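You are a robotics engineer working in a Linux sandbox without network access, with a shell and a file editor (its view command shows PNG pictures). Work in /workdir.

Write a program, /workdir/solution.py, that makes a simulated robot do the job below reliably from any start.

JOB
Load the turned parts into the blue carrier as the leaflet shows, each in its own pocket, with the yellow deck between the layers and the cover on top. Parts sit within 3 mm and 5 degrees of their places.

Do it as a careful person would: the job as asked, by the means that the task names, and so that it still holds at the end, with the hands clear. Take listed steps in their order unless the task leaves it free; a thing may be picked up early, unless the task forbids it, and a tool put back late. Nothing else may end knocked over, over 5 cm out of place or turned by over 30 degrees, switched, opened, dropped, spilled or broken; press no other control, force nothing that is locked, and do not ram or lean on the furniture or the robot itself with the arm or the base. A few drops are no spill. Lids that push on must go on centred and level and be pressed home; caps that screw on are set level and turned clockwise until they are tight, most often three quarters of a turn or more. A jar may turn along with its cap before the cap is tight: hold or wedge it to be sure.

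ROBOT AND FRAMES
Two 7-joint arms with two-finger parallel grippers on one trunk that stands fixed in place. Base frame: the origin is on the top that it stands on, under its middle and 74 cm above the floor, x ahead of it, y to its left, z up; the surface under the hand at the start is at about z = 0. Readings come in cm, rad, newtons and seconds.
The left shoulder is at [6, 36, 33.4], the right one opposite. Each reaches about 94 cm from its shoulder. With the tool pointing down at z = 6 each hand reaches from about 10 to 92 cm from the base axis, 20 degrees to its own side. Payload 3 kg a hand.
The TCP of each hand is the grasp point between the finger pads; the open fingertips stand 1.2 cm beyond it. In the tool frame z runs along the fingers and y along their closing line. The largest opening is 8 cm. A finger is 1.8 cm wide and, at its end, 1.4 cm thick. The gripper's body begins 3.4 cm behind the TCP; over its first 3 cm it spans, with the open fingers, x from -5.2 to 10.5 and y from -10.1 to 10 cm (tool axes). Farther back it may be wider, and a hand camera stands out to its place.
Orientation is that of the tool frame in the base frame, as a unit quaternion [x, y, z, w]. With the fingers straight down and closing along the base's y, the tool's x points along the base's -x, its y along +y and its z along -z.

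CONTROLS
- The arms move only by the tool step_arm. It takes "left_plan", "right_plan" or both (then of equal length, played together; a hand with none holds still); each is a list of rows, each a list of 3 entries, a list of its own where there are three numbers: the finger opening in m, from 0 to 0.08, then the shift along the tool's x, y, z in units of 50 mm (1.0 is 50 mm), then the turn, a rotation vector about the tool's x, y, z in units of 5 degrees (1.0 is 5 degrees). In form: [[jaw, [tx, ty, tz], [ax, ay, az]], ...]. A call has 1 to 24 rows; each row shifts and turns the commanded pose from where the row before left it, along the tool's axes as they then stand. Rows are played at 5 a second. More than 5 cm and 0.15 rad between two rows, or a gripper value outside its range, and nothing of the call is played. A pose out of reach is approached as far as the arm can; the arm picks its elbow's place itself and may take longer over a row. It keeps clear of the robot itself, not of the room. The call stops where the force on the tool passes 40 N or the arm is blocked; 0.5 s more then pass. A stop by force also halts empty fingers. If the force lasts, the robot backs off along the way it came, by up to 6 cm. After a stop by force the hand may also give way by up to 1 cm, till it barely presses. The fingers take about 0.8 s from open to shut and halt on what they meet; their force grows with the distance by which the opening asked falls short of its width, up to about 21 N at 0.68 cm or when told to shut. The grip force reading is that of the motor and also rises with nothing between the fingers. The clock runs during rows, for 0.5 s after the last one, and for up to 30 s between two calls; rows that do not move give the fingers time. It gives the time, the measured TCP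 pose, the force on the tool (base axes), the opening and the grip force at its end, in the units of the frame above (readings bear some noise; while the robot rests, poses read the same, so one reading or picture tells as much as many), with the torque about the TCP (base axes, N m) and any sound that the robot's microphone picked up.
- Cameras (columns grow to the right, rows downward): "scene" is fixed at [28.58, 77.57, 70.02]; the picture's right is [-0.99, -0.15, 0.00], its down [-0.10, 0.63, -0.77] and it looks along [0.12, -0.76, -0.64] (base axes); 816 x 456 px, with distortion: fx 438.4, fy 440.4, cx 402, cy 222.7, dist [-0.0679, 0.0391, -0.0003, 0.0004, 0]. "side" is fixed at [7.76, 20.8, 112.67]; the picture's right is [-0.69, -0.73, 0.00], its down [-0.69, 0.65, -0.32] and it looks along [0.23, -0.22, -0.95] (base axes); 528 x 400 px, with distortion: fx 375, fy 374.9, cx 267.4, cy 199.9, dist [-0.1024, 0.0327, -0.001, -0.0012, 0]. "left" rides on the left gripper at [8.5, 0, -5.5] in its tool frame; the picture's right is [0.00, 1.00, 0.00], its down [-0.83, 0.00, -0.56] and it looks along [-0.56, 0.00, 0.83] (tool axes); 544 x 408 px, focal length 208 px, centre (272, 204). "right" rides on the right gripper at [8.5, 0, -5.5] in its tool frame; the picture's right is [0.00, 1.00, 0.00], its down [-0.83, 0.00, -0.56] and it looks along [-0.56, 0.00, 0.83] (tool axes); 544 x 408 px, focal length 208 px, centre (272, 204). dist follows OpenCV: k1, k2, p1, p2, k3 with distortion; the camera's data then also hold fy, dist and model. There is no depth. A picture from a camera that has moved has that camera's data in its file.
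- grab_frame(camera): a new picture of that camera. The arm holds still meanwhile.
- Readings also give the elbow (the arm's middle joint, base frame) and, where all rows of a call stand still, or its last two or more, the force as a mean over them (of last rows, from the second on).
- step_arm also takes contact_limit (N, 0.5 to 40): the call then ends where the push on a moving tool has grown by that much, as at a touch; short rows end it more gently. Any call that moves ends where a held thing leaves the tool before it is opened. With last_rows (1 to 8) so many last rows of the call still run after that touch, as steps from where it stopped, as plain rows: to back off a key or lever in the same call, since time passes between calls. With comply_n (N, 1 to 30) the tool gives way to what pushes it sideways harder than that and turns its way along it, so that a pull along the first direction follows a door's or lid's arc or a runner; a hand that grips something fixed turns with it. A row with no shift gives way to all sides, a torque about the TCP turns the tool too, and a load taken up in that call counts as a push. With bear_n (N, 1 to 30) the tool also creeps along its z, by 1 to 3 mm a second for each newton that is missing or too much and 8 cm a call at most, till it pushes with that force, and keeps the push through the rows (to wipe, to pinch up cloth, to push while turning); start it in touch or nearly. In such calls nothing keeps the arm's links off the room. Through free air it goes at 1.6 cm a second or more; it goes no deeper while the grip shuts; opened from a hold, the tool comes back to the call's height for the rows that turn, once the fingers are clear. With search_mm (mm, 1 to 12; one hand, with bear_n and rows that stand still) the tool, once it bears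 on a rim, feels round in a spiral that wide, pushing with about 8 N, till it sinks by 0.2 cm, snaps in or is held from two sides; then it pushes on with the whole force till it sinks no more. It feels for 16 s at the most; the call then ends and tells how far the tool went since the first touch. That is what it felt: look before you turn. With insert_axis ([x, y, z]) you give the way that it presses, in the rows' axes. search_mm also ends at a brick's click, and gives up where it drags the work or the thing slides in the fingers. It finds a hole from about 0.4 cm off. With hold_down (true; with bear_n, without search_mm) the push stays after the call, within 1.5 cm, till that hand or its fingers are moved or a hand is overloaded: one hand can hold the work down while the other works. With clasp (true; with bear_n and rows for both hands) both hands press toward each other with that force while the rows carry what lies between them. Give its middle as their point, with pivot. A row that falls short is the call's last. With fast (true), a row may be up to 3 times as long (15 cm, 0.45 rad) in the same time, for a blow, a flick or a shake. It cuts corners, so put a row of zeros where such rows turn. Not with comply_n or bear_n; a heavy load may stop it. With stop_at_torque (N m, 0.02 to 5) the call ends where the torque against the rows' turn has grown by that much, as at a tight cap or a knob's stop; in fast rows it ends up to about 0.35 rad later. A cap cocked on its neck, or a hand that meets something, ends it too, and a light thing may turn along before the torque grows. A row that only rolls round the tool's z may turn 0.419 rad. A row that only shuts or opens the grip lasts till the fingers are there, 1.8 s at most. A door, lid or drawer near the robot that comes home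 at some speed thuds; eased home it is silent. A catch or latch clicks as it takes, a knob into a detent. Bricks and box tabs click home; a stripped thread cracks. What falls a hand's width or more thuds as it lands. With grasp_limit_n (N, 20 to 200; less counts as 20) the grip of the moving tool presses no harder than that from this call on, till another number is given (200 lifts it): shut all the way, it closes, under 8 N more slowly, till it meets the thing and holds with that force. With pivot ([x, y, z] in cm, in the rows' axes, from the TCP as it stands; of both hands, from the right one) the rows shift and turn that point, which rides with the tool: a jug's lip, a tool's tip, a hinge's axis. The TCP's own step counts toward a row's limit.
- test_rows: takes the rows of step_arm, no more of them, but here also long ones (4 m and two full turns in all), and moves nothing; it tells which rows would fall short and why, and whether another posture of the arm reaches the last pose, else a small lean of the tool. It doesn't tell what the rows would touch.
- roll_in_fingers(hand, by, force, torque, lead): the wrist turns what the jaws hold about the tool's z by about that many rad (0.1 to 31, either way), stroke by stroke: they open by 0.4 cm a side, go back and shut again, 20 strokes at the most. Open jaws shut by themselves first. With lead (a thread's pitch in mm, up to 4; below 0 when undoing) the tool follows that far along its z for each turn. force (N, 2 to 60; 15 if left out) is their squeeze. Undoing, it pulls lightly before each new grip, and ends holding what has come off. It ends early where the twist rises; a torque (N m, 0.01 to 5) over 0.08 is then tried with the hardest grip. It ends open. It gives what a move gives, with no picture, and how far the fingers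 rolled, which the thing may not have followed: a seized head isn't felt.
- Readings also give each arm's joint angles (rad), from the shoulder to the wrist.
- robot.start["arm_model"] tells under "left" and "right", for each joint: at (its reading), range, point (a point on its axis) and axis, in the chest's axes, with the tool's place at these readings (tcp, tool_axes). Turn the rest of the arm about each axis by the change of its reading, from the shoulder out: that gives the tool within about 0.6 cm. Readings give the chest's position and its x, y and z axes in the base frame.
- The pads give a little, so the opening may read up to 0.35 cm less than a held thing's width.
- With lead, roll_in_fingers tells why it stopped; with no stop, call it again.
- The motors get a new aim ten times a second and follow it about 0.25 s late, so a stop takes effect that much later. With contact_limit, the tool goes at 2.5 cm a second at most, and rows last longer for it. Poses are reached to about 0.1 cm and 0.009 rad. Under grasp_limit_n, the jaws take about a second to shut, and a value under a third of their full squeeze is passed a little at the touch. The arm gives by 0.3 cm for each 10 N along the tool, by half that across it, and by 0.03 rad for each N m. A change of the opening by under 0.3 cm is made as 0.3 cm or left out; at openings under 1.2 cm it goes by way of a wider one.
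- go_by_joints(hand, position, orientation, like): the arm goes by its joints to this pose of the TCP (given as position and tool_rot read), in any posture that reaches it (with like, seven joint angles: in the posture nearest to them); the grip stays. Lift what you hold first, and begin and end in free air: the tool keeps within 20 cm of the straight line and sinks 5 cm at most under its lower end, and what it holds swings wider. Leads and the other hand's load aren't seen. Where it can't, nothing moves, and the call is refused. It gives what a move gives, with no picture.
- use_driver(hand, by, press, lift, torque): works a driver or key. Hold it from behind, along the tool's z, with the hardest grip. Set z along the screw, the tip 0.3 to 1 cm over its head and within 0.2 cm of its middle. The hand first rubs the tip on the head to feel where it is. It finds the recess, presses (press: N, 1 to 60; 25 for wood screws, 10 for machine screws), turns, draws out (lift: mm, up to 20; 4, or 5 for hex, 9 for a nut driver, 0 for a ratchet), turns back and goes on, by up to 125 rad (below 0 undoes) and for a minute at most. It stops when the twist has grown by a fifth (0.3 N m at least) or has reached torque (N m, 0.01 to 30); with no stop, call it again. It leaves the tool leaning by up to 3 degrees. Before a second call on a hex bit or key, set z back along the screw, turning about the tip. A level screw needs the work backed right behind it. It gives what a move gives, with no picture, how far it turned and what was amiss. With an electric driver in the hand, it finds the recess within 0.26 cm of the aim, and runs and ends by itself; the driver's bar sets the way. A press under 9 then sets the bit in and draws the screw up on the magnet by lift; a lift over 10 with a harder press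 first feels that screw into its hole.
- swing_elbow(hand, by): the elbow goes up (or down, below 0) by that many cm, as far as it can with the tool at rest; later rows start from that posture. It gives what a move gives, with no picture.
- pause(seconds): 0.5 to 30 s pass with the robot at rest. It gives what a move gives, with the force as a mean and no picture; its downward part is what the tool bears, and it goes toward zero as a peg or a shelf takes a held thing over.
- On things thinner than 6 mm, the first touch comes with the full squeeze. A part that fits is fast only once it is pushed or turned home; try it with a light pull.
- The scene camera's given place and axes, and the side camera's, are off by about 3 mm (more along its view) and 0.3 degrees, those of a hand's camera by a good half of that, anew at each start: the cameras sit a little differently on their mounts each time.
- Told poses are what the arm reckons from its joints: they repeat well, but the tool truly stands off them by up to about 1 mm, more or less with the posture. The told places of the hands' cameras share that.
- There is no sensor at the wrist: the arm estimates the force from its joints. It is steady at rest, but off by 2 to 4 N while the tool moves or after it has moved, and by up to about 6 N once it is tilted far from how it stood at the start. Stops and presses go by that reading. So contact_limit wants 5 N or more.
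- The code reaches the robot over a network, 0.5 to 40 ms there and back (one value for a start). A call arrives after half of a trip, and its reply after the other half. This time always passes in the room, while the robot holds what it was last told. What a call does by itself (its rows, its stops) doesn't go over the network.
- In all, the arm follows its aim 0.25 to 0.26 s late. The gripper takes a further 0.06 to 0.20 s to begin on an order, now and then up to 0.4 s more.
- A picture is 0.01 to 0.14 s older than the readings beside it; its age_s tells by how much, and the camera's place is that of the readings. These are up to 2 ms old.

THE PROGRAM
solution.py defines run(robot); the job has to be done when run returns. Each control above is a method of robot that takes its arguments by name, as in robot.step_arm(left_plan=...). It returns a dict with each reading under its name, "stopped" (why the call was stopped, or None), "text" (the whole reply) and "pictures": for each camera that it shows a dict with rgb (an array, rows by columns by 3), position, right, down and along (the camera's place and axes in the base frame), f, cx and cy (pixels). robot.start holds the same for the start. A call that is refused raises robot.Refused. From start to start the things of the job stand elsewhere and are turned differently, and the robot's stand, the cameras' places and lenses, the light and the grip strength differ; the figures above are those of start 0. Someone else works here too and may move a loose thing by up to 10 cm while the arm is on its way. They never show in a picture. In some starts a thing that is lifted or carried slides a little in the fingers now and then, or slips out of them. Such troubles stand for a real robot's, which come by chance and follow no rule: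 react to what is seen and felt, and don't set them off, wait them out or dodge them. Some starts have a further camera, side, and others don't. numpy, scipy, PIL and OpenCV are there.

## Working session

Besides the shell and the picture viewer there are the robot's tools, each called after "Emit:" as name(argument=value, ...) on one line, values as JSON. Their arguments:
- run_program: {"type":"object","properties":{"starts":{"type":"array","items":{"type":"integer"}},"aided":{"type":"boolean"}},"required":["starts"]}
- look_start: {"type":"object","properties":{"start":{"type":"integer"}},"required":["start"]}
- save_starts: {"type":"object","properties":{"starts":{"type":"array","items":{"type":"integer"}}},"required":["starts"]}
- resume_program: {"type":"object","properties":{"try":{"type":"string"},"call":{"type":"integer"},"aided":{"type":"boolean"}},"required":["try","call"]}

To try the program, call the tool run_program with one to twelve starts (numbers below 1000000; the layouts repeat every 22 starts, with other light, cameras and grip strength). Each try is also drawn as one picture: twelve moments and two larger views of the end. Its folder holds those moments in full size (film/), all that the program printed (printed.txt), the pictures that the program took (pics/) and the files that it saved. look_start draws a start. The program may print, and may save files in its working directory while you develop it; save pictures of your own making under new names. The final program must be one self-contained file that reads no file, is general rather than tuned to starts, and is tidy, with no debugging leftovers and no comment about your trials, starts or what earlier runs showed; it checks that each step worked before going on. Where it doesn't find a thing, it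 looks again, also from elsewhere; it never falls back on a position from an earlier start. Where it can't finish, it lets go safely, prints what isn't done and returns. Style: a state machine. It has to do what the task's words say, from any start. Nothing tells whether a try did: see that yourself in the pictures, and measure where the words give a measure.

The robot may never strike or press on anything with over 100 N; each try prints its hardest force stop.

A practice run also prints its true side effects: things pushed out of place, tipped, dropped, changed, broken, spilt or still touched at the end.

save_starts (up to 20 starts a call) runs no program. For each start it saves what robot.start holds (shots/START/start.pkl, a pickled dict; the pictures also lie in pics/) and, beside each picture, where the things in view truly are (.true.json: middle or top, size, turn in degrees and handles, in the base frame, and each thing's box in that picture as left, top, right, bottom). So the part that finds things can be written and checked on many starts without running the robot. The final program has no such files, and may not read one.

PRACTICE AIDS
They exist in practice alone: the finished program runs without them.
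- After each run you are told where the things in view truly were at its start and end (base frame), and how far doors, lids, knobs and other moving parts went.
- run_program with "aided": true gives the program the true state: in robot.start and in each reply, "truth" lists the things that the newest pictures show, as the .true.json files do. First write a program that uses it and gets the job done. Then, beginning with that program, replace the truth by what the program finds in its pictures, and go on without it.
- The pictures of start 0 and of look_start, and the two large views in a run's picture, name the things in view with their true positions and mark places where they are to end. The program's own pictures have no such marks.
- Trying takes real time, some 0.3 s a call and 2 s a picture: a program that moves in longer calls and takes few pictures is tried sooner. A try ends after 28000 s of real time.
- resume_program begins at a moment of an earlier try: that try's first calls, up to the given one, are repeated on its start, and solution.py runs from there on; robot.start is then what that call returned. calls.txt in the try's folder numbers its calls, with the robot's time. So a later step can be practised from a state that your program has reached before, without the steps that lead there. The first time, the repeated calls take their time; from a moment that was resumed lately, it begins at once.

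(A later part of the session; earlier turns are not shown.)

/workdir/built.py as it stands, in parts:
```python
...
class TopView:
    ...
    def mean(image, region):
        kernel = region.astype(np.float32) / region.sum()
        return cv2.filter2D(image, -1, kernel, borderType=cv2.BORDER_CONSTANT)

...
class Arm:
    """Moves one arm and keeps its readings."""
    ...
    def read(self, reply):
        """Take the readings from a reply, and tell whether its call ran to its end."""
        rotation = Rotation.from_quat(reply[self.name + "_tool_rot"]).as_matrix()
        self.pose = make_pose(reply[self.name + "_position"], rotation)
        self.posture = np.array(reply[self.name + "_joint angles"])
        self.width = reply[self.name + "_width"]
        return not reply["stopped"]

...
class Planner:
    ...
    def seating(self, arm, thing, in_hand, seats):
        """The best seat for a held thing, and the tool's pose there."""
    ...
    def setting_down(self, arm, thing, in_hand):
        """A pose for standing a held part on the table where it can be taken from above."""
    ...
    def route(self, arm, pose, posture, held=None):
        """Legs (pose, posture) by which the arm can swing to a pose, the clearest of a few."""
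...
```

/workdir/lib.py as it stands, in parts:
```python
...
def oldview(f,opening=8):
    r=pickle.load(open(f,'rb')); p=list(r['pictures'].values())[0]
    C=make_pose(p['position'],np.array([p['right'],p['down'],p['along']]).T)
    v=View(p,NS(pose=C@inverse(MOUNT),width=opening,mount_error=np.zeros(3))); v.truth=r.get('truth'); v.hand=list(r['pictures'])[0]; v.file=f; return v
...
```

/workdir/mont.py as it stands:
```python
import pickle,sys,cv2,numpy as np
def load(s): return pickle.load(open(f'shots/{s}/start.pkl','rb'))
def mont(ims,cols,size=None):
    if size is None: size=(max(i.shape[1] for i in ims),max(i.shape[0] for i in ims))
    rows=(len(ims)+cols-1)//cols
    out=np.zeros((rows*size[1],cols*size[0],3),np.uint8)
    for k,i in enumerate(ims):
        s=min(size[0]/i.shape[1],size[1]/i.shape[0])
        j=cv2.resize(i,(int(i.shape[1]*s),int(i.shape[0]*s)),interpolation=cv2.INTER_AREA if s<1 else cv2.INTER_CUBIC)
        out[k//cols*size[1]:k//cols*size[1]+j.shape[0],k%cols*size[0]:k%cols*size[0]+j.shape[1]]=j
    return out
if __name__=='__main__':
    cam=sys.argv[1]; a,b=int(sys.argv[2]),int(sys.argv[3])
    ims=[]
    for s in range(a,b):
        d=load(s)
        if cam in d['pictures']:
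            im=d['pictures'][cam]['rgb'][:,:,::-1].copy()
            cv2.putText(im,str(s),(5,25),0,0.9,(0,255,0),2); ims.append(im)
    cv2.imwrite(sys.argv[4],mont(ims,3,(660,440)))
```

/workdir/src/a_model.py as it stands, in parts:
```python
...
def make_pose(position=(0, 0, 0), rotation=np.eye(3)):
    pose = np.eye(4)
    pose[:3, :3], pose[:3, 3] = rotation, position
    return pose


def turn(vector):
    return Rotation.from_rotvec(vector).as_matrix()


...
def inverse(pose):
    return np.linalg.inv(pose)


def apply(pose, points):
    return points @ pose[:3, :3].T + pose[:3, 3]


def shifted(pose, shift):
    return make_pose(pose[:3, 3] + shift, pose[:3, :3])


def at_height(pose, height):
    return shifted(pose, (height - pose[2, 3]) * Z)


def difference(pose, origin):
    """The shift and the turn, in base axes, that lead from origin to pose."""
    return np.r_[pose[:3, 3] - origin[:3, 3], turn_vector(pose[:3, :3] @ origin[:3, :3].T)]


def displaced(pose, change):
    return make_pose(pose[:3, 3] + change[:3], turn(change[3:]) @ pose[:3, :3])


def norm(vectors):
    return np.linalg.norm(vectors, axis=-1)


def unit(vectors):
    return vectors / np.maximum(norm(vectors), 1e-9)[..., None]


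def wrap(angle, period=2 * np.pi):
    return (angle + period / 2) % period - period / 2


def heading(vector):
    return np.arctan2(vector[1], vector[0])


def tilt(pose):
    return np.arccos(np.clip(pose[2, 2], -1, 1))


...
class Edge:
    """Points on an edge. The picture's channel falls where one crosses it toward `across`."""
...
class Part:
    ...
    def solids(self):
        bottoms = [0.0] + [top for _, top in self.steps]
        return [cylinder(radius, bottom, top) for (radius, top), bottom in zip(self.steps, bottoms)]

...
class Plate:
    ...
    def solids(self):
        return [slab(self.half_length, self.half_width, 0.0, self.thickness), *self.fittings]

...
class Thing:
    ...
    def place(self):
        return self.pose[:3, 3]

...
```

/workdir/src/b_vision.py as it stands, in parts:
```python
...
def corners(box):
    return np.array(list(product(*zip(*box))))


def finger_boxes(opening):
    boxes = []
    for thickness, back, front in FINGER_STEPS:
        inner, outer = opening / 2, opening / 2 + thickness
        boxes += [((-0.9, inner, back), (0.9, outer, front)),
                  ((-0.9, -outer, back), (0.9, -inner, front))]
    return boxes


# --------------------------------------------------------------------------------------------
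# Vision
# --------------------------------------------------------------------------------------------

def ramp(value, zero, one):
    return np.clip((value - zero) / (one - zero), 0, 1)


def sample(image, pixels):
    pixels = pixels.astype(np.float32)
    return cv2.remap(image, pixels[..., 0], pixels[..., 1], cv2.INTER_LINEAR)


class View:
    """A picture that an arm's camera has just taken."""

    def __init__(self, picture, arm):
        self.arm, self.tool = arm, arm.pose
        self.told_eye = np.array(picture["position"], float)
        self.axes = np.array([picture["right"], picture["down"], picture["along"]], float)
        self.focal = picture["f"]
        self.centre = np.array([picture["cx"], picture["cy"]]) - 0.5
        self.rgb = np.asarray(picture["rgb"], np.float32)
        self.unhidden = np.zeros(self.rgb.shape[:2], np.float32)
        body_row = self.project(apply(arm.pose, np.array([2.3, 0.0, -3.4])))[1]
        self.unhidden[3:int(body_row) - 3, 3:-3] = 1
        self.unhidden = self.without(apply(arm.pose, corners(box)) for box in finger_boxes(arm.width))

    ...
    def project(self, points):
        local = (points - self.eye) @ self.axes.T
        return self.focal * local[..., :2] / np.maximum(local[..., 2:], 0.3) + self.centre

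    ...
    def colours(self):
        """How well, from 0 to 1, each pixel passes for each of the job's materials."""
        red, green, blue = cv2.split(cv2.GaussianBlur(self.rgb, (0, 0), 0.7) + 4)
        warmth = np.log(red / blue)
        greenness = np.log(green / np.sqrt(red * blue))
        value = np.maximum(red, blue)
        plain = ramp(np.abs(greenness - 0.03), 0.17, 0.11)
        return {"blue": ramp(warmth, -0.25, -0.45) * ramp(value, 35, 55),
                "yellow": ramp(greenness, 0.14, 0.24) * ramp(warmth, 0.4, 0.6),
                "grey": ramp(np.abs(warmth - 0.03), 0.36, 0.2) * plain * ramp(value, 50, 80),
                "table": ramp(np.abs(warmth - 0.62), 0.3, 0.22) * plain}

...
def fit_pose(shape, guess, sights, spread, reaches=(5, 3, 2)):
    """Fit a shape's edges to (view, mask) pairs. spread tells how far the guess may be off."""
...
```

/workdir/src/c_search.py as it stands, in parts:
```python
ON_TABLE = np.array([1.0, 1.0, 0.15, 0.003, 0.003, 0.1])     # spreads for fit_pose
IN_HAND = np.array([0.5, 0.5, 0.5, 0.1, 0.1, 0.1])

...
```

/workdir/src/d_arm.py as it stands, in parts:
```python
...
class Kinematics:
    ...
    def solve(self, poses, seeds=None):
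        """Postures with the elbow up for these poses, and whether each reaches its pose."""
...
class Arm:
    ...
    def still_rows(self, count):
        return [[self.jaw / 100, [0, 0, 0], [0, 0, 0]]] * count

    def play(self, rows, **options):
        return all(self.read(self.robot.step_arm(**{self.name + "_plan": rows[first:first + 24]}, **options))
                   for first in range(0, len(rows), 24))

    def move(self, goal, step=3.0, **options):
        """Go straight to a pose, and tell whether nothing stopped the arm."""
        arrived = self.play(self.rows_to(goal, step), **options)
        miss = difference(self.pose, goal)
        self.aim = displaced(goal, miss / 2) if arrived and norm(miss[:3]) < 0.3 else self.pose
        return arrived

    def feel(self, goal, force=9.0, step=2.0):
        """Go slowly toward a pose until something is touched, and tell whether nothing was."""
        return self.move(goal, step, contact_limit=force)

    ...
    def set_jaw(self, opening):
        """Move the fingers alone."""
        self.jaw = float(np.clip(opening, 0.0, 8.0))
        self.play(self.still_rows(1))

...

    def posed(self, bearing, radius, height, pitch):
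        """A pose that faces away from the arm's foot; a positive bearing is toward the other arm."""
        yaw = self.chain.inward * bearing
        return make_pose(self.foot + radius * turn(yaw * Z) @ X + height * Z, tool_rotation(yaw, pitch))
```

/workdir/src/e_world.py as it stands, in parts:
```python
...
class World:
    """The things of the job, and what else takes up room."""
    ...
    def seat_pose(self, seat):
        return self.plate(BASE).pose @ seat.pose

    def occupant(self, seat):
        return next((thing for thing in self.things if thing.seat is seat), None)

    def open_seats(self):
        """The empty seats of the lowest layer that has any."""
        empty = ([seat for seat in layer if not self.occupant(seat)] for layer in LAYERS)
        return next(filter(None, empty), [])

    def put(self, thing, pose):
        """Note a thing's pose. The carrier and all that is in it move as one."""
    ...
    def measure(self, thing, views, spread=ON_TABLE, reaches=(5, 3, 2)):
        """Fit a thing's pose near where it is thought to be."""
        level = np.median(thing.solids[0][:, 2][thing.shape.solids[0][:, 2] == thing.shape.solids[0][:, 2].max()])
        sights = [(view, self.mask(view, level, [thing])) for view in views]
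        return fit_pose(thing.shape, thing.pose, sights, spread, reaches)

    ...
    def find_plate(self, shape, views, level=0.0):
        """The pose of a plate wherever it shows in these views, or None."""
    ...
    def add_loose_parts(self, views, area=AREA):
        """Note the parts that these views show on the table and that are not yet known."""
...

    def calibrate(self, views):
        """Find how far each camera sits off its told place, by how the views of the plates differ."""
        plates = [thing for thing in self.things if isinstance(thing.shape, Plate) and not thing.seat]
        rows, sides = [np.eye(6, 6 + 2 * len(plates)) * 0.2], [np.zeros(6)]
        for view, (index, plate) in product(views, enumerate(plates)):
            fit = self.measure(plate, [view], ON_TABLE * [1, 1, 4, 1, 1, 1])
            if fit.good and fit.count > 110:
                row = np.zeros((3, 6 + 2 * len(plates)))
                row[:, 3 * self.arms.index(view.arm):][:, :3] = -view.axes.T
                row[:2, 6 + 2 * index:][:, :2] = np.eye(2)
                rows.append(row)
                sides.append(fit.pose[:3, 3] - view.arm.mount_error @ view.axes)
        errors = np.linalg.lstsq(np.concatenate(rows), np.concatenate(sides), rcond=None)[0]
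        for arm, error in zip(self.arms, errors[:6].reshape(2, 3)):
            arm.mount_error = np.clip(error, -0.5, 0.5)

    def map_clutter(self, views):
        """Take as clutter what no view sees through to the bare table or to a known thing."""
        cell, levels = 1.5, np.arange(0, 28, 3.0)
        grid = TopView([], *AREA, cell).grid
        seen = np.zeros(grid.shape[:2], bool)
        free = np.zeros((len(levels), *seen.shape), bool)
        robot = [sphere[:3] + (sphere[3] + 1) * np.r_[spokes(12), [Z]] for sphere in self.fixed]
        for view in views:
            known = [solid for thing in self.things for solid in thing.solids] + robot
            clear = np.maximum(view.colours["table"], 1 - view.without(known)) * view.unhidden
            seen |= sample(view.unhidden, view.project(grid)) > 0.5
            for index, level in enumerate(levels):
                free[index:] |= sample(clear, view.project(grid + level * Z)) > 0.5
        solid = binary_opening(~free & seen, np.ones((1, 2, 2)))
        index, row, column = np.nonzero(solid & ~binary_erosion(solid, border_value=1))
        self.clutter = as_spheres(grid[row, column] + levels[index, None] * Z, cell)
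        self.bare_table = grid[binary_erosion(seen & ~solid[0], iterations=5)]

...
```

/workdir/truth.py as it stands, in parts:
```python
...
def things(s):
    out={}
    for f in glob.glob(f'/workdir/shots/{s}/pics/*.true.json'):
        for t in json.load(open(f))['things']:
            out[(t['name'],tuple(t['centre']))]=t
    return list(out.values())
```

View /workdir/tmp/a.png

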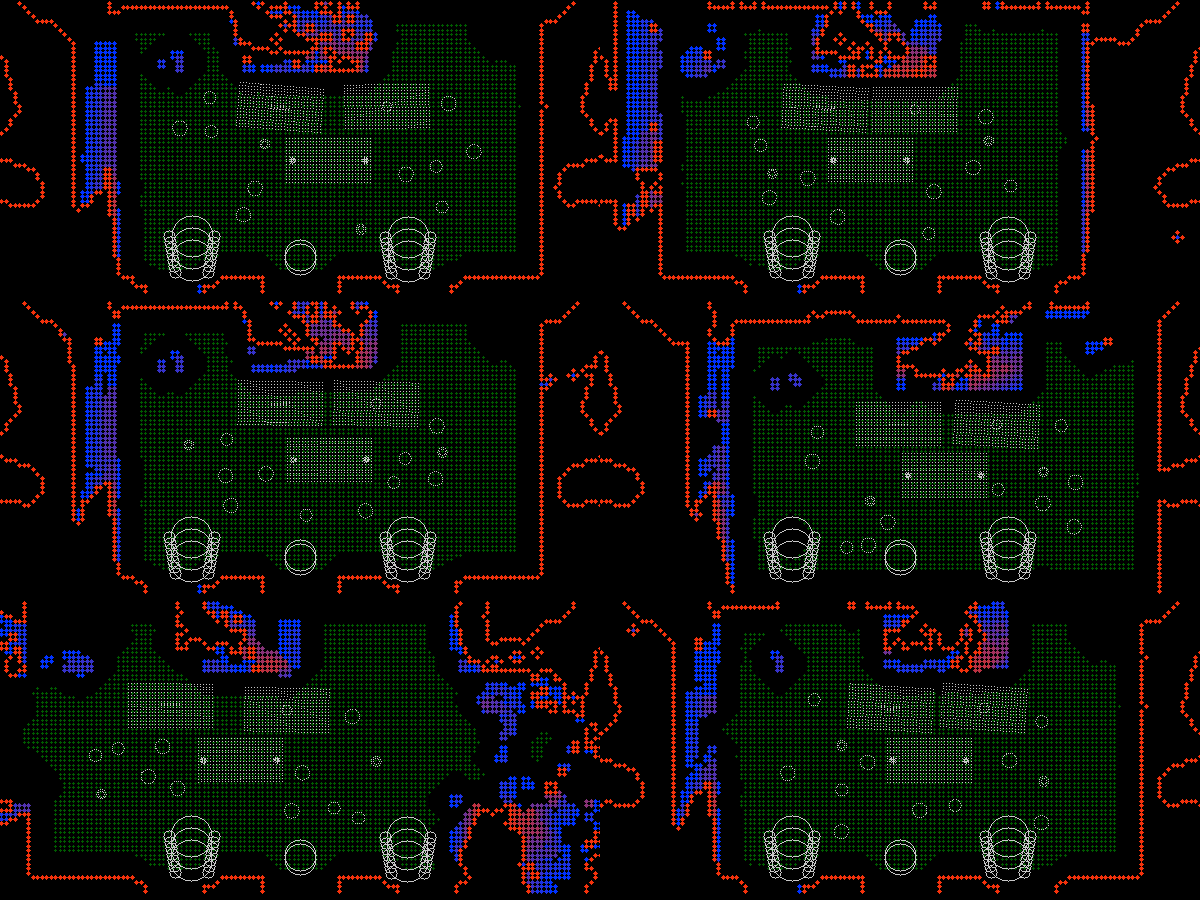

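```bash
cd /workdir; python - <<'E'
from lib import *
M={0:([0.055,-0.189,0.059],[0.14,0.12,-0.24]),1:([-0.014,-0.079,-0.095],[-0.085,0.222,0.104]),18:([0.035,0.098,-0.3],[-0.055,0.183,0.281])}
ims=[]
from mont import load
for s,i,h in((0,9,1),(18,9,1),(1,2,0)):
    d=load(s); hn=('left','right')[h]; a=Arm(NS(start=d),hn); a.mount_error=np.array(M[s][h])
    p=dict(d['pictures'][hn]); p['rgb']=oldview(sorted(glob.glob(f'runs/007_start{s}/f*.pkl'))[i]).rgb
    v=View(p,a)
    for sg,x0 in((-1,135),(1,329)):
        im=cv2.resize((v.rgb[245:325,x0:x0+80,::-1]/255)**.6*255,None,fx=7,fy=7,interpolation=cv2.INTER_CUBIC).clip(0,255).astype(np.uint8)
        for c in corners(((-.9,sg*4,-.8),(.9,sg*5,1.2))):
            u=(v.project(apply(a.pose,c))+.5-[x0,245])*7; cv2.circle(im,tuple(u.astype(int)),3,(0,0,255),-1)
        ims.append(im)
cv2.imwrite('tmp/a.png',mont([ims[i] for i in(0,2,4,1,3,5)],3))
E
```

```text
(no output)
```

View /workdir/tmp/a.png

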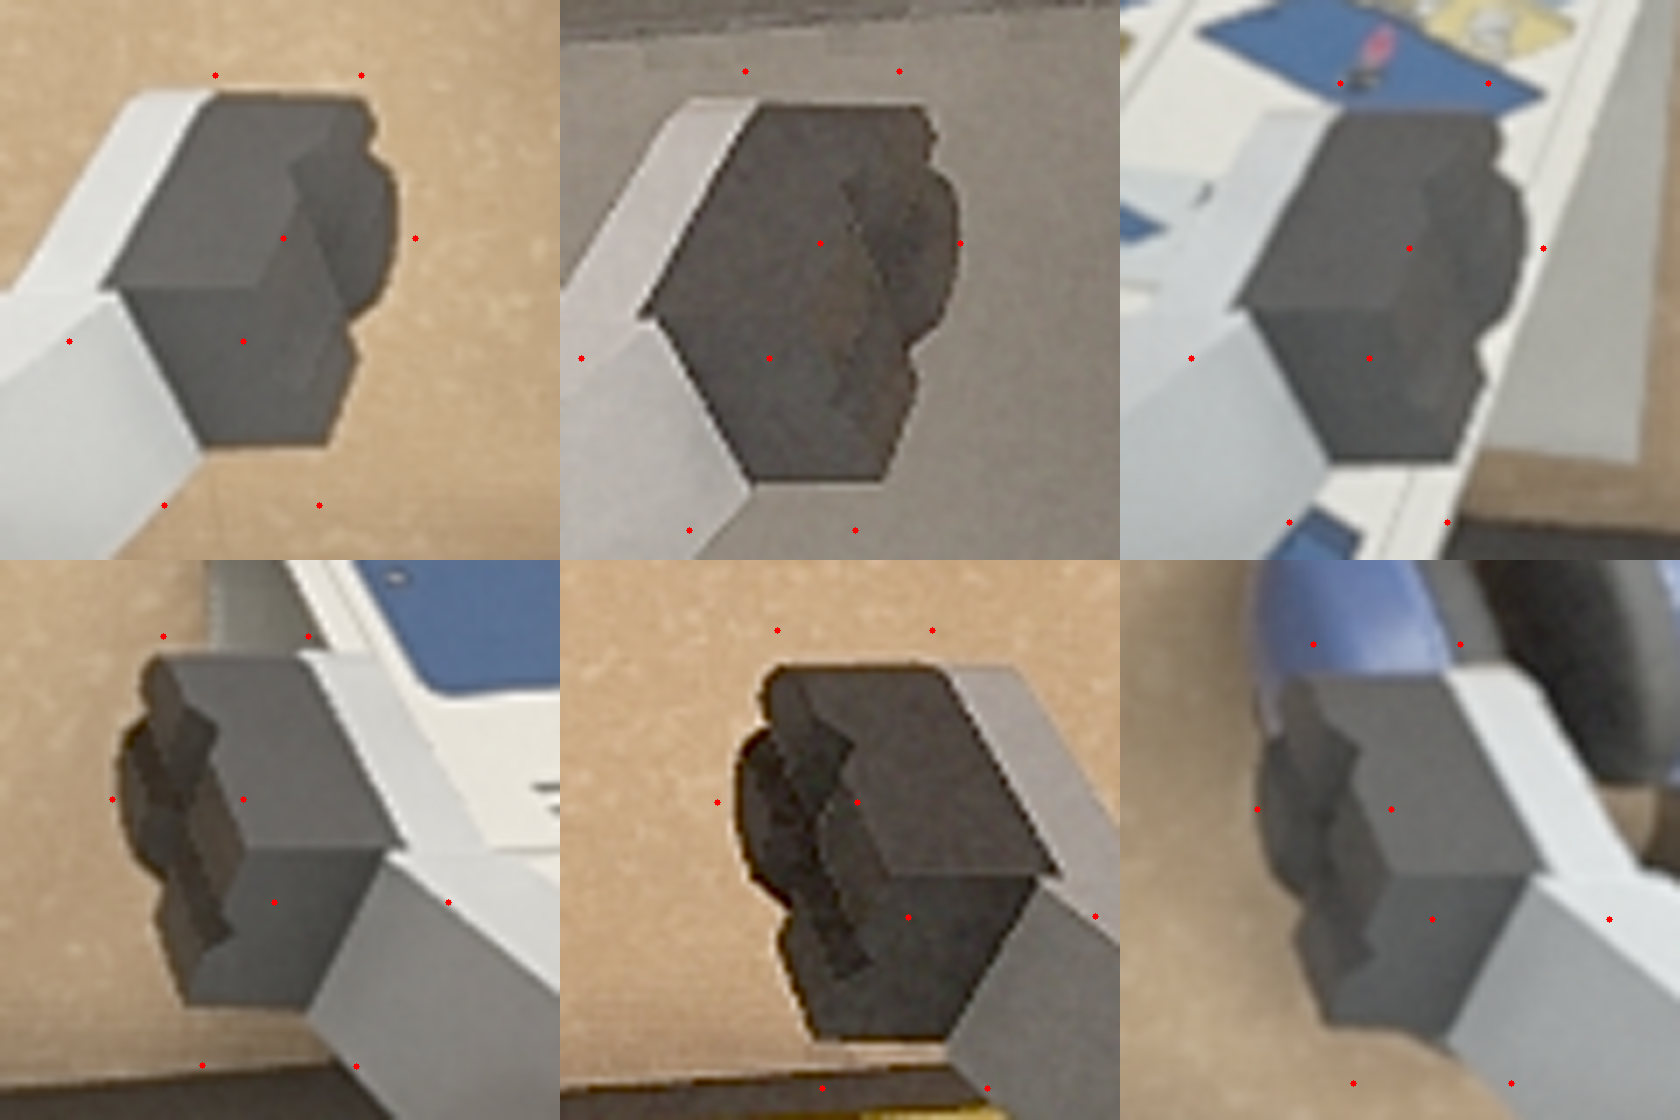

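```bash
cd /workdir; python - <<'E'
s=open('src/b_vision.py').read()
s=s.replace('''    return boxes

''','''    return boxes


@dataclass
class Pads:
    """The outline of the fingers' black pads, as the hand's own camera sees it."""
    opening: float
    half_width: float = 0.8
    thickness: float = 1.0
    back: float = -0.45
    front: float = 1.15

    def edges(self, eye):
        inner, outer = self.opening / 2 + 0.1, self.opening / 2 + self.thickness
        path = np.array([(self.half_width, inner, self.front), (self.half_width, outer, self.front),
                         (self.half_width, outer, self.back), (-self.half_width, outer, self.back),
                         (-self.half_width, inner, self.back)])
        edges = []
        for mirror, (start, end, across) in product(([1, 1, 1], [1, -1, 1]), zip(path, path[1:], (Z, Y, Y, -Z))):
            points = np.linspace(start, end, 12)[2:-2] * mirror
            edges.append(Edge("light", points, *(np.tile(way * mirror, (8, 1)) for way in (end - start, across))))
        return edges

''')
open('src/b_vision.py','w').write(s)
E
cat > t_pads.py <<'E'
from lib import *
from mont import load
M={0:([0.055,-0.189,0.059],[0.14,0.12,-0.24]),1:([-0.014,-0.079,-0.095],[-0.085,0.222,0.104]),4:([-0.234,0.076,0.208],[0.078,0.037,-0.196]),8:([0.028,-0.006,0.034],[0.122,0.021,-0.034]),18:([0.035,0.098,-0.3],[-0.055,0.183,0.281]),20:([-0.156,-0.201,0.091],[0.11,-0.157,0.064])}
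for kw in (dict(),dict(thickness=.95),dict(thickness=.95,half_width=.85,back=-.4,front=1.1),dict(thickness=.92,half_width=.85,back=-.35,front=1.05)):
  D=[];sh=[];sp=[]
  for s in M:
    d=load(s)
    for h,hn in enumerate(('left','right')):
        a=Arm(NS(start=d),hn); E=[]
        for f in sorted(glob.glob(f'runs/007_start{s}/f*survey{hn}.pkl')):
            p=dict(d['pictures'][hn]); p['rgb']=oldview(f).rgb; v=View(p,a)
            f=fit_pose(Pads(a.width,**kw),a.pose,[(v,np.ones_like(v.unhidden))],[.5,.5,.5,1e-4,1e-4,1e-4],(10,6,3,2))
            E.append(v.axes@(a.pose-f.pose)[:3,3]); sh.append(f.share)
        D.append(np.median(E,0)-M[s][h]); sp.append(np.ptp(E,axis=0))
  print(kw,'mean',np.mean(D,0),'sd',np.std(D,0),'share',np.mean(sh).round(2),min(sh),'spread',np.max(sp,0))
E
python t_pads.py
```

```text
{} mean [-0.028  0.206  0.493] sd [0.152 0.117 0.336] share 0.39 0.203125 spread [0.424 0.67  0.845]
{'thickness': 0.95} mean [-0.047  0.166  0.499] sd [0.153 0.139 0.296] share 0.39 0.25 spread [0.343 0.531 0.727]
{'thickness': 0.95, 'half_width': 0.85, 'back': -0.4, 'front': 1.1} mean [-0.019  0.24   0.427] sd [0.147 0.159 0.309] share 0.4 0.15625 spread [0.455 0.622 1.075]
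{'thickness': 0.92, 'half_width': 0.85, 'back': -0.35, 'front': 1.05} mean [0.002 0.241 0.364] sd [0.143 0.177 0.275] share 0.38 0.21875 spread [0.466 0.575 1.036]
```

```bash
cd /workdir; sed -i 's/(Z, Y, Y, -Z)/(-Z, -Y, -Y, Z)/' src/b_vision.py; python t_pads.py
```

```text
{} mean [ 0.013 -0.055  0.033] sd [0.042 0.044 0.047] share 0.77 0.328125 spread [0.008 0.109 0.233]
{'thickness': 0.95} mean [ 0.013 -0.022  0.109] sd [0.042 0.043 0.052] share 0.76 0.53125 spread [0.085 0.112 0.287]
{'thickness': 0.95, 'half_width': 0.85, 'back': -0.4, 'front': 1.1} mean [ 0.013 -0.049  0.032] sd [0.042 0.044 0.047] share 0.67 0.484375 spread [0.011 0.049 0.086]
{'thickness': 0.92, 'half_width': 0.85, 'back': -0.35, 'front': 1.05} mean [0.013 0.003 0.064] sd [0.043 0.044 0.043] share 0.72 0.625 spread [0.004 0.026 0.011]
```

```bash
cd /workdir; sed -i 's/^for kw in .*/for kw in [dict(thickness=t,half_width=w,back=b,front=f) for t,w,b,f in((.95,.85,-.35,1.05),(.95,.8,-.35,1.05),(.95,.85,-.3,1.05),(.95,.85,-.35,1.0),(.95,.85,-.35,1.1),(.95,.9,-.3,1.05),(.95,.8,-.4,1.05),(.95,.8,-.35,1.1),(.95,.85,-.4,1.05))]:/' t_pads.py; python t_pads.py
```

```text
{'thickness': 0.95, 'half_width': 0.85, 'back': -0.35, 'front': 1.05} mean [ 0.013 -0.013  0.012] sd [0.043 0.044 0.043] share 0.72 0.609375 spread [0.005 0.025 0.007]
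{'thickness': 0.95, 'half_width': 0.8, 'back': -0.35, 'front': 1.05} mean [0.013 0.029 0.04 ] sd [0.043 0.044 0.043] share 0.73 0.609375 spread [0.004 0.013 0.006]
{'thickness': 0.95, 'half_width': 0.85, 'back': -0.3, 'front': 1.05} mean [ 0.013 -0.017  0.058] sd [0.043 0.045 0.043] share 0.73 0.625 spread [0.004 0.027 0.009]
{'thickness': 0.95, 'half_width': 0.85, 'back': -0.35, 'front': 1.0} mean [0.013 0.011 0.016] sd [0.043 0.045 0.043] share 0.73 0.625 spread [0.004 0.027 0.009]
{'thickness': 0.95, 'half_width': 0.85, 'back': -0.35, 'front': 1.1} mean [ 0.013 -0.045  0.019] sd [0.043 0.044 0.043] share 0.72 0.609375 spread [0.008 0.028 0.034]
{'thickness': 0.95, 'half_width': 0.9, 'back': -0.3, 'front': 1.05} mean [ 0.013 -0.075  0.03 ] sd [0.043 0.046 0.043] share 0.7 0.515625 spread [0.004 0.035 0.007]
{'thickness': 0.95, 'half_width': 0.8, 'back': -0.4, 'front': 1.05} mean [ 0.013  0.033 -0.006] sd [0.043 0.042 0.043] share 0.72 0.5625 spread [0.004 0.024 0.007]
{'thickness': 0.95, 'half_width': 0.8, 'back': -0.35, 'front': 1.1} mean [0.013 0.005 0.035] sd [0.043 0.042 0.043] share 0.72 0.5625 spread [0.004 0.024 0.007]
{'thickness': 0.95, 'half_width': 0.85, 'back': -0.4, 'front': 1.05} mean [ 0.013 -0.017 -0.022] sd [0.043 0.044 0.043] share 0.72 0.609375 spread [0.008 0.029 0.038]
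```

```bash
cd /workdir; python - <<'E'
s=open('src/b_vision.py').read()
a=s.index("    half_width: float = 0.8\n"); b=s.index("\n\n# ---",a)
s=s[:a]+'''
    def edges(self, _eye):
        path = np.array([(0.85, 0.1, 1.05), (0.85, 0.95, 1.05), (0.85, 0.95, -0.35), (-0.85, 0.95, -0.35)])
        edges = []
        for side, (start, end, inward) in product((1, -1), zip(path, path[1:], (-Z, -Y, -Y))):
            points = np.linspace(start, end, 12)[2:-2] + self.opening / 2 * Y
            vectors = np.broadcast_arrays(points, end - start, inward)
            edges.append(Edge("light", *(vector * [1, side, 1] for vector in vectors)))
        return edges
'''+s[b:]
s=s.replace('''        return {"blue": ramp(''','''        tan = warmth[(plain > 0.5) & (np.abs(warmth - 0.65) < 0.25)]
        table_warmth = np.percentile(tan, 75) if tan.size else 0.6
        return {"blue": ramp(''').replace("ramp(np.abs(warmth - 0.62), 0.3, 0.22) * plain","ramp(np.abs(warmth - table_warmth - 0.05), 0.22, 0.16) * plain")
open('src/b_vision.py','w').write(s)
s=open('src/e_world.py').read()
a=s.index("    def calibrate("); b=s.index("    def map_clutter")
s=s[:a]+s[b:]
s=s.replace("np.arange(0, 28, 3.0)","np.arange(3, 28, 3.0)")
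s=s.replace('''        level = np.median(thing.solids[0][:, 2][thing.shape.solids[0][:, 2] == thing.shape.solids[0][:, 2].max()])
''','''        level = thing.solids[0][:, 2].max()
''')
open('src/e_world.py','w').write(s)
s=open('src/d_arm.py').read()
s=s.replace('''    def posed(self''','''    def calibrate(self, views):
        """Find how far the camera sits off its told place, from where it shows the open pads."""
        errors = []
        for view in views:
            fit = fit_pose(Pads(view.opening), view.tool, [(view, np.ones_like(view.unhidden))],
                           NO_TURN, (10, 6, 3, 2))
            if fit.good:
                errors.append(view.axes @ difference(view.tool, fit.pose)[:3])
        if errors:
            self.mount_error = self.mount_error + np.median(errors, axis=0)

    def posed(self''')
open('src/d_arm.py','w').write(s)
s=open('src/b_vision.py').read()
s=s.replace("self.arm, self.tool = arm, arm.pose","self.arm, self.tool, self.opening = arm, arm.pose, arm.width")
open('src/b_vision.py','w').write(s)
s=open('src/c_search.py').read()
s=s.replace("IN_HAND =","NO_TURN = np.array([0.5, 0.5, 0.5, 1e-4, 1e-4, 1e-4])\nFREE =")
open('src/c_search.py','w').write(s)
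E
cat > src/g_job.py <<'E'


# --------------------------------------------------------------------------------------------
# The job
# --------------------------------------------------------------------------------------------

PARKING = (-52 * DEG, 37.0, 33.0, 30 * DEG)    # bearing, radius, height, pitch
SURVEY_POSES = ((-5 * DEG, 47.0, 33.0, 25 * DEG), (28 * DEG, 50.0, 33.0, 15 * DEG),
                (60 * DEG, 40.0, 33.0, 30 * DEG))
SEATED_WITHIN = 0.25
MOST_SURVEYS = 8
MOST_STEPS = 400


class State(Enum):
    BEGIN = auto()
    SURVEY = auto()
    CHOOSE = auto()
    APPROACH = auto()
    GRASP = auto()
    CARRY = auto()
    INSERT = auto()
    RELEASE = auto()
    SET_DOWN = auto()
    LOST = auto()
    CHECK = auto()
    FINISH = auto()
    END = auto()


class Job:
    """The state machine: each state has a method of its name, which returns the next state."""

    def __init__(self, robot):
        self.robot = robot
        self.arms = [Arm(robot, "left"), Arm(robot, "right")]
        self.world = World(self.arms)
        self.planner = Planner(self.world)
        self.arm = self.arms[0]
        self.thing = None       # the thing that is being worked on
        self.goal = None        # where the tool is to go next
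        self.in_hand = None     # the thing's pose in the tool's frame while it is held
        self.checked = 0        # how many layers were seen to be complete
        self.surveys = 0
        self.misses = 0

    def run(self):
        state = State.BEGIN
        for _ in range(MOST_STEPS):
            if state is State.FINISH:
                break
            state = getattr(self, state.name.lower())()
        self.finish()

    # Helpers ---------------------------------------------------------------------------------

    def load(self, arm):
        return self.thing if self.in_hand is not None and arm is self.arm else None

    def still_held(self):
        return abs(self.arm.width - self.thing.shape.grip_width + 0.1) < 0.45

    def rise(self, arm, height=TRAVEL_HEIGHT):
        if arm.pose[2, 3] < height - 0.5:
            arm.move(at_height(arm.aim, height))

    def swing(self, arm, pose, posture=None):
        """Rise, and go to a pose over the things. Tells whether the arm got there."""
        if posture is None:
            posture = arm.chain.solve(pose)[0][0]
        self.rise(arm)
        load = self.load(arm)
        if load:
            load.pose = arm.pose @ self.in_hand
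        return all(arm.swing(*leg) for leg in self.planner.route(arm, pose, posture, load))

    def park(self, arm):
        parking = arm.posed(*PARKING)
        return norm(difference(arm.pose, parking)) < 1.0 or self.swing(arm, parking)

    def travel(self, arm, pose, posture=None):
        """Swing an arm to a pose, once the other one is out of its way."""
        return all(self.park(other) for other in self.arms if other is not arm) and self.swing(arm, pose, posture)

    def look(self, arm):
        view = arm.look()
        if self.load(arm):
            self.thing.pose = view.tool @ self.in_hand
        return view

    def overview(self, arm, place):
        """A view straight down on a place, from high up."""
        offset = place - arm.foot
        radius = np.clip(norm(offset[:2]) + 9, 36, 60)
        self.travel(arm, arm.posed(arm.chain.inward * heading(offset), radius, 28.0, 30 * DEG))
        return self.look(arm)

    def track(self, thing, views, spread=ON_TABLE):
        """Measure a thing where it should be. Tells whether it is there."""
        fit = self.world.measure(thing, views, spread)
        if not fit.good:
            fit = self.world.measure(thing, views, spread, (14, 8, 4, 2))
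        if fit.good:
            self.world.put(thing, fit.pose)
        return fit.good

    def is_seated(self, thing, seat, views):
        """Whether the views show a thing of this kind sitting properly in a seat."""
        wanted = thing.pose = self.world.seat_pose(seat)
        fit = max((self.world.measure(thing, [view], NO_TURN) for view in views),
                  key=lambda fit: (fit.good, fit.count * fit.share))
        miss = difference(fit.pose, wanted)
        return fit.good and norm(miss[:2]) < 0.3 and abs(miss[2]) < 0.45

    # States ----------------------------------------------------------------------------------

    def begin(self):
        """Bring both hands up, back and apart."""
        for arm in self.arms:
            self.rise(arm, 33.0)
            offset = (arm.pose[:3, 3] - arm.foot) * [1, 1, 0]
            arm.move(shifted(arm.aim, -max(0.0, norm(offset) - 45) * unit(offset)), step=4.5)
        return State.SURVEY

    def survey(self):
        """Look over the whole table with both hands, and find everything anew."""
        self.surveys += 1
        if self.surveys > MOST_SURVEYS:
            return State.FINISH
        aside = np.array([12 * DEG, -4.0, 0, 0]) * (0, 1, -1)[(self.surveys - 1) % 3]
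        views = []
        for arm in sorted(self.arms, key=lambda arm: arm is not self.arm):
            arm.set_jaw(8.0)
            own = []
            for pose in (*(np.array(SURVEY_POSES[::-1]) + aside), PARKING):
                self.travel(arm, arm.posed(*pose))
                own.append(arm.look())
            arm.calibrate(own)
            views += own

        world = self.world
        world.things = []
        for shape in (COVER, DECK):
            for seat in (None, PLATE_SEATS[shape]):
                pose = world.find_plate(shape, views, seat.pose[2, 3] if seat else 0.0)
                if pose is not None:
                    world.things.append(Thing(shape, pose, seat))
                    break
        top = world.gauge()
        pose = top.pose @ inverse(top.seat.pose) if top else world.find_plate(BASE, views)
        if pose is None:
            return State.SURVEY
        world.things.append(Thing(BASE, pose))
        covered = next((index + 1 for index, layer in enumerate(LAYERS) if top and top.seat in layer), 0)
        for index, layer in enumerate(LAYERS[:covered + 1]):
            for seat in layer:
                thing = Thing(seat.shape, world.seat_pose(seat), seat)
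                if not world.occupant(seat) and (index < covered or self.is_seated(thing, seat, views)):
                    world.things.append(thing)
        world.add_loose_parts(views)
        world.map_clutter(views)
        self.checked = min(self.checked, covered) if not covered else covered
        return State.CHOOSE

    def choose(self):
        """Pick the thing of the lowest open layer that is easiest to take."""
        seats = self.world.open_seats()
        complete = next((index for index, layer in enumerate(LAYERS) if seats and seats[0] in layer), len(LAYERS))
        if self.checked < complete:
            return State.CHECK
        if not seats:
            return State.FINISH
        wanted = [thing for thing in self.world.things
                  if not thing.seat and any(seat.shape is thing.shape for seat in seats)]
        goals = []
        for pitched in (False, True):
            for thing, arm in product(wanted, self.arms):
                goal = self.planner.grasp(thing, arm, pitched)
                if goal:
                    goal.cost += 1.0 * (arm is not self.arm)
                    goals.append(goal)
            if any(goal.cost < 3.5 for goal in goals):
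                break
        if not goals:
            return State.SURVEY
        self.goal = min(goals, key=lambda goal: goal.cost)
        self.arm, self.thing, self.misses = self.goal.arm, self.goal.target, 0
        return State.APPROACH

    def approach(self):
        """Go over the thing and see whether it is still there."""
        arm, thing = self.arm, self.thing
        arm.set_jaw(thing.shape.grip_width + APPROACH_GAP)
        if not self.travel(arm, self.goal.hover, self.goal.posture):
            return State.CHOOSE
        self.hover_view = self.look(arm)
        planned = thing.pose
        if not self.track(thing, [self.hover_view]):
            return State.SURVEY
        if norm(thing.place - planned[:3, 3]) > 1.0:
            return State.CHOOSE
        self.goal.tool = displaced(self.goal.tool, difference(thing.pose, planned) * [1, 1, 0, 0, 0, isinstance(thing.shape, Plate)])
        return State.GRASP

    def grasp(self):
        """Go down round the thing, see that it is between the fingers, grip it and lift it."""
        arm, thing = self.arm, self.thing
        if not arm.feel(self.goal.tool):
            self.rise(arm)
            return State.CHOOSE
        view = self.look(arm)
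        if not self.track(thing, [self.hover_view, view]):
            self.rise(arm)
            return State.CHOOSE
        arm.set_jaw(0.0)
        if not self.still_held():
            return State.LOST
        self.in_hand = inverse(arm.pose) @ thing.pose
        self.in_hand[1, 3] = 0.0
        arm.move(shifted(arm.aim, 2 * Z), step=0.7)
        self.rise(arm)
        return State.CARRY if self.still_held() else State.LOST

    def update_hold(self, view):
        """Measure how the thing lies in the fingers. Tells whether it is seen there."""
        if not self.still_held() or not self.track(self.thing, [view], FREE):
            return False
        seen = inverse(view.tool) @ self.thing.pose
        shape = self.thing.shape
        if isinstance(shape, Part):
            slide = apply(seen, shape.height * Z) - apply(self.in_hand, shape.height * Z)
            if norm(slide[::2]) < 0.15 and tilt(inverse(seen) @ self.in_hand) < 2.5 * DEG:
                seen = shifted(self.in_hand, slide[1] * Y)
        self.in_hand = seen
        self.thing.pose = view.tool @ seen
        return True

    def seated_tool(self):
        """The tool's pose at which the held thing is in its seat, with the least turn from now."""
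        seat = self.world.seat_pose(self.goal.target)
        held = inverse(seat) @ self.arm.aim @ self.in_hand
        yaw = heading(held[:3, 0])
        if isinstance(self.thing.shape, Plate):
            yaw -= wrap(yaw, np.pi)
        return seat @ make_pose(rotation=turn(yaw * Z)) @ inverse(self.in_hand)

    def carry(self):
        """Take the held thing over a seat, and see where the carrier is now."""
        arm, thing = self.arm, self.thing
        seats = [seat for seat in self.world.open_seats() if seat.shape is thing.shape]
        straight = np.pi - tilt(self.in_hand) < 12 * DEG
        self.goal = self.planner.seating(arm, thing, self.in_hand, seats) if straight else None
        if not self.goal:
            return State.SET_DOWN
        aside = -6.0 * self.goal.tool[:3, 0] * isinstance(thing.shape, Plate)
        self.travel(arm, shifted(self.goal.hover, aside), self.goal.posture)
        view = self.look(arm)
        if not self.update_hold(view):
            return State.SET_DOWN if self.still_held() else State.LOST
        gauge = self.world.gauge()
        planned = gauge.place
        if not self.track(gauge, [view]):
            return State.SET_DOWN
        return State.INSERT if norm(gauge.place - planned) < 1.0 else State.CARRY

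    def insert(self):
        """Line the thing up just above its seat, and feel it down into it."""
        arm, thing, seat = self.arm, self.thing, self.goal.target
        depth = seat.entry - seat.pose[2, 3]
        aside = -3.0 * arm.pose[:3, 0] * isinstance(thing.shape, Plate)
        arm.feel(shifted(self.seated_tool(), (depth + 1.2) * Z + aside))
        view = self.look(arm)
        if not self.update_hold(view) or not self.track(self.world.gauge(), [view]):
            self.rise(arm)
            return State.CARRY if self.still_held() else State.LOST
        home = self.seated_tool()
        arm.feel(shifted(home, (depth + 0.3) * Z), step=0.5)
        arm.feel(shifted(home, -0.3 * Z), step=0.3)
        if self.still_held() and arm.pose[2, 3] - home[2, 3] > SEATED_WITHIN:
            arm.play(arm.still_rows(2), bear_n=12, search_mm=3)
            arm.aim = arm.pose
        if not self.still_held():
            return State.LOST
        if arm.pose[2, 3] - home[2, 3] < SEATED_WITHIN:
            return State.RELEASE
        self.misses += 1
        self.rise(arm)
        return State.CARRY if self.misses < 3 else State.SET_DOWN

    def let_go(self, gap):
        self.arm.set_jaw(self.arm.width + gap)
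        self.in_hand = None
        self.arm.move(shifted(self.arm.aim, 3 * Z), step=1.0)
        self.rise(self.arm)

    def release(self):
        """Let go, and see that the thing stays in its seat."""
        self.let_go(RELEASE_GAP)
        view = self.look(self.arm)
        self.thing.seat = self.goal.target
        self.world.put(self.thing, self.world.seat_pose(self.thing.seat))
        if self.track(self.world.gauge(), [view]) and self.is_seated(self.thing, self.thing.seat, [view]):
            return State.CHOOSE
        return State.SURVEY

    def set_down(self):
        """Stand the held thing on a free spot, to take it anew from there."""
        arm, thing = self.arm, self.thing
        goal = self.planner.setting_down(arm, thing, self.in_hand)
        if not goal:
            return State.FINISH
        self.travel(arm, goal.hover, goal.posture)
        arm.feel(shifted(goal.tool, 1.5 * Z))
        arm.feel(shifted(goal.tool, -0.5 * Z), force=7.0, step=0.3)
        thing.pose = make_pose(apply(arm.pose, self.in_hand[:3, 3]) * [1, 1, 0])
        self.let_go(APPROACH_GAP)
        return State.CHOOSE

    def lost(self):
        """The fingers don't hold what they should: clear out, and look for it."""
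        self.in_hand = None
        self.arm.set_jaw(self.thing.shape.grip_width + RELEASE_GAP)
        self.rise(self.arm)
        return State.SURVEY

    def check(self):
        """See from above that all of a layer is in place, before anything covers it."""
        view = self.overview(self.arm, self.world.gauge().place)
        if not self.track(self.world.gauge(), [view]):
            return State.SURVEY
        if not all(self.is_seated(self.world.occupant(seat), seat, [view]) for seat in LAYERS[self.checked]):
            return State.SURVEY
        self.checked += 1
        return State.CHOOSE

    def finish(self):
        for arm in self.arms:
            self.park(arm)
        if self.checked == len(LAYERS):
            print("The carrier is loaded and covered.")
        else:
            missing = [seat.shape.name for layer in LAYERS for seat in layer if not self.world.occupant(seat)]
            print("Not done. Not in the carrier:", ", ".join(missing))


def run(robot):
    Job(robot).run()
E
cat > src/z_dev.py <<'E'


# ---- development hooks
import pickle, time, traceback, os
np.set_printoptions(precision=2, suppress=True, linewidth=200)
_SH={'blue carrier base':BASE,'yellow middle deck':DECK,'blue carrier cover':COVER,'large turned spacer':SPACER,'bored bush':BUSH,'stepped spigot':SPIGOT}
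class _Stop(Exception): pass
class _Spy:
    def __init__(s,r,log): s.r=r; s.start=r.start; s.Refused=r.Refused; s.calls=[]; s.log=log; s.clock=0; s.truth=[]; s.n=0; s.pics=0; s.old={}
    def __getattr__(s,n):
        def f(**k):
            try: r=getattr(s.r,n)(**k)
            except s.Refused as e: s.calls.append((n,k,str(e))); s.log('   REFUSED',n,str(e)[:300]); raise
            s.n+=1
            c={a:b for a,b in r.items() if a!='pictures'}
            c['pictures']={a:{**b,'rgb':cv2.imencode('.png',np.asarray(b['rgb']))[1]} for a,b in (r.get('pictures') or {}).items()}
            s.calls.append((n,k,c)); s.clock=r.get('clock',s.clock)
            if n=='grab_frame':
                s.truth=r.get('truth') or []; s.pics+=1
            if r.get('stopped') and n!='grab_frame': s.log('   stop',n,[a for a in k if 'plan' not in a and n=='step_arm'],str(r['stopped'])[:110])
            if 'search_mm' in k or 'bear_n' in k: s.log('   bear:',r['text'].split('\n')[0][:330])
            return r
        return f
def _hook(robot,log):
    spy=_Spy(robot,log); job=Job(spy)
    def terr(shape,pose):
        c=[t for t in spy.truth if _SH.get(t['name']) is shape]
        if not c: return ''
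        h=max(s[:,2].max() for s in shape.solids); p=apply(pose,h/2*Z)
        t=min(c,key=lambda t:norm(p-t['centre']))
        return f"true-err {p-t['centre']} tilt {t['tilt']}"
    m=job.world.measure
    def measure(thing,views,*a):
        f=m(thing,views,*a)
        if job.now!='survey':
            d=difference(f.pose,thing.pose); log('   fit#%d'%spy.pics,thing.shape.name,len(views),f.count,'%.2f'%f.share,'' if f.good else 'BAD','d',d[:3],d[3:]/DEG,terr(thing.shape,f.pose))
        return f
    job.world.measure=measure
    for arm in job.arms:
        def mk(arm,name):
            g=getattr(arm,name)
            def w(goal,*a,**k):
                ok=g(goal,*a,**k); d=difference(arm.pose,goal)
                if name=='feel' or not ok or norm(d[:3])>.3: log('   '+name,arm.name,goal[:3,3],ok,'miss',d[:3],d[3:]/DEG,'w',arm.width,'F',spy.calls[-1][2][arm.name+'_contact_force'] if isinstance(spy.calls[-1][2],dict) else '')
                return ok
            setattr(arm,name,w)
        mk(arm,'feel'); mk(arm,'swing')
    for st in State:
        def mk(name):
            g=getattr(job,name,None)
            def w():
                job.now=name; t=time.process_time(); log(name.upper(),'t=%.0f'%spy.clock,'call',spy.n)
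                r=g()
                if name=='survey':
                    log('   mounts',job.arms[0].mount_error,job.arms[1].mount_error)
                    log('  ',len(job.world.things),' '.join(f"{t.shape.name}{'*' if t.seat else ''}({t.place[0]:.1f},{t.place[1]:.1f}{',tilt%.0f'%(tilt(t.pose)/DEG) if tilt(t.pose)>.1 else ''})" for t in job.world.things))
                if name in('choose','carry') and r in(State.APPROACH,State.INSERT):
                    G=job.goal; log('  >',job.arm.name,job.thing.shape.name,G.tool[:3,3],'yaw %.0f pitch %.0f cost %.1f'%(heading(G.tool[:3,1])/DEG-90,np.arcsin(G.tool[2,0])/DEG,G.cost),np.array(G.gaps),G.posture,'cpu %.1f'%(time.process_time()-t))
                if name=='grasp' and job.in_hand is not None: log('   width',job.arm.width,'in_hand',job.in_hand[:3,3])
                if spy.clock>DEV_CLOCK or job.surveys>DEV_SURVEYS: raise _Stop()
                return r
            if g: setattr(job,name,w)
        mk(st.name.lower())
    return spy,job
def run(robot):
    out=open('log.txt','w')
    def log(*a): print(*a,file=out,flush=True)
    spy,job=_hook(robot,log); t=time.time()
    try: job.run()
    except _Stop: print('DEV STOP')
    except Exception: log(traceback.format_exc()); print(traceback.format_exc()[-600:])
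    print('clock %.0f real %.0f cpu %.0f calls %d pics %d surveys %d'%(spy.clock,time.time()-t,time.process_time(),spy.n,spy.pics,job.surveys))
    pickle.dump(({a:b for a,b in robot.start.items() if a!='pictures'},spy.calls),open('rec.pkl','wb'))
DEV_CLOCK=1500; DEV_SURVEYS=3
E
cat > build.sh <<'E'
#!/bin/sh
cd /workdir
if [ "$1" = final ]; then cat src/[a-y]_*.py | grep -v '# DEV$' > solution.py; else cat src/[a-z]_*.py > solution.py; fi
python -c "import solution" && wc -l solution.py
E
chmod +x build.sh; ./build.sh; df -h /workdir | tail -1
```

```text
1392 solution.py
/dev/vda        252G  1.8G   80G   3% /
```

Emit:
run_program(starts=[0], aided=true)

```text
start 0: the program ran to its end; ended at 1501 s after 865 calls; force stops 0; side effects: none; picture: runs/008_start0/film.png
truly, at the start (base frame, cm): yellow middle deck middle [49.1, 6.4, 1.8], turned -95.0 degrees; blue carrier cover middle [49.4, -29.1, 1.5], turned -90.0 degrees; large turned spacer middle [42.3, 39.8, 2.5], turned -90.0 degrees; bored bush middle [41.1, 29.3, 1.8], turned -33.0 degrees; large turned spacer middle [13.3, 18.6, 2.5], turned -15.0 degrees; stepped spigot middle [36.9, 11.4, 1.8], turned 93.0 degrees; large turned spacer middle [22.1, 14.7, 2.5], turned -145.0 degrees; bored bush middle [16.0, -47.2, 1.8], turned 37.0 degrees; large turned spacer middle [50.3, -49.7, 2.5], turned -170.0 degrees; bored bush middle [52.4, 29.9, 1.8], turned -154.0 degrees; large turned spacer middle [26.8, -35.4, 2.5], turned 152.0 degrees; stepped spigot middle [8.4, -20.5, 1.8], turned 153.0 degrees; large turned spacer middle [34.4, -57.8, 2.5], turned -87.0 degrees; bored bush middle [29.5, -45.1, 1.8], turned -15.0 degrees; ear defenders middle [66.0, 44.0, 4.1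], turned -70.0 degrees; leaflet middle [69.5, -1.5, 13.3], turned -90.0 degrees
truly, at the end (base frame, cm): yellow middle deck middle [49.1, 6.4, 1.8], turned -95.0 degrees; blue carrier cover middle [49.4, -29.1, 1.5], turned -90.0 degrees; large turned spacer middle [35.5, -10.0, 3.6], turned 151.0 degrees; bored bush middle [41.1, 29.3, 1.8], turned -33.0 degrees; large turned spacer middle [13.3, 18.6, 2.5], turned -15.0 degrees; stepped spigot middle [36.9, 11.4, 1.8], turned 93.0 degrees; large turned spacer middle [27.0, 21.5, 2.5], turned -28.0 degrees; bored bush middle [16.0, -47.2, 1.8], turned 37.0 degrees; large turned spacer middle [27.4, -10.0, 3.6], turned -61.0 degrees; bored bush middle [52.4, 29.9, 1.8], turned -154.0 degrees; large turned spacer middle [26.8, -35.4, 2.5], turned 152.0 degrees; stepped spigot middle [8.4, -20.5, 1.8], turned 153.0 degrees; large turned spacer middle [34.4, -57.8, 2.5], turned -87.0 degrees; bored bush middle [29.5, -45.1, 1.8], turned -15.0 degrees; blue carrier base middle [31.5, -10.0, 6.1], turned -90.0 degrees; ear defenders middle [66.0, 44.0, 4.1], turned -70.0 degrees
DEV STOP
clock 1501 real 1604 cpu 53 calls 865 pics 116 surveys 1
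```

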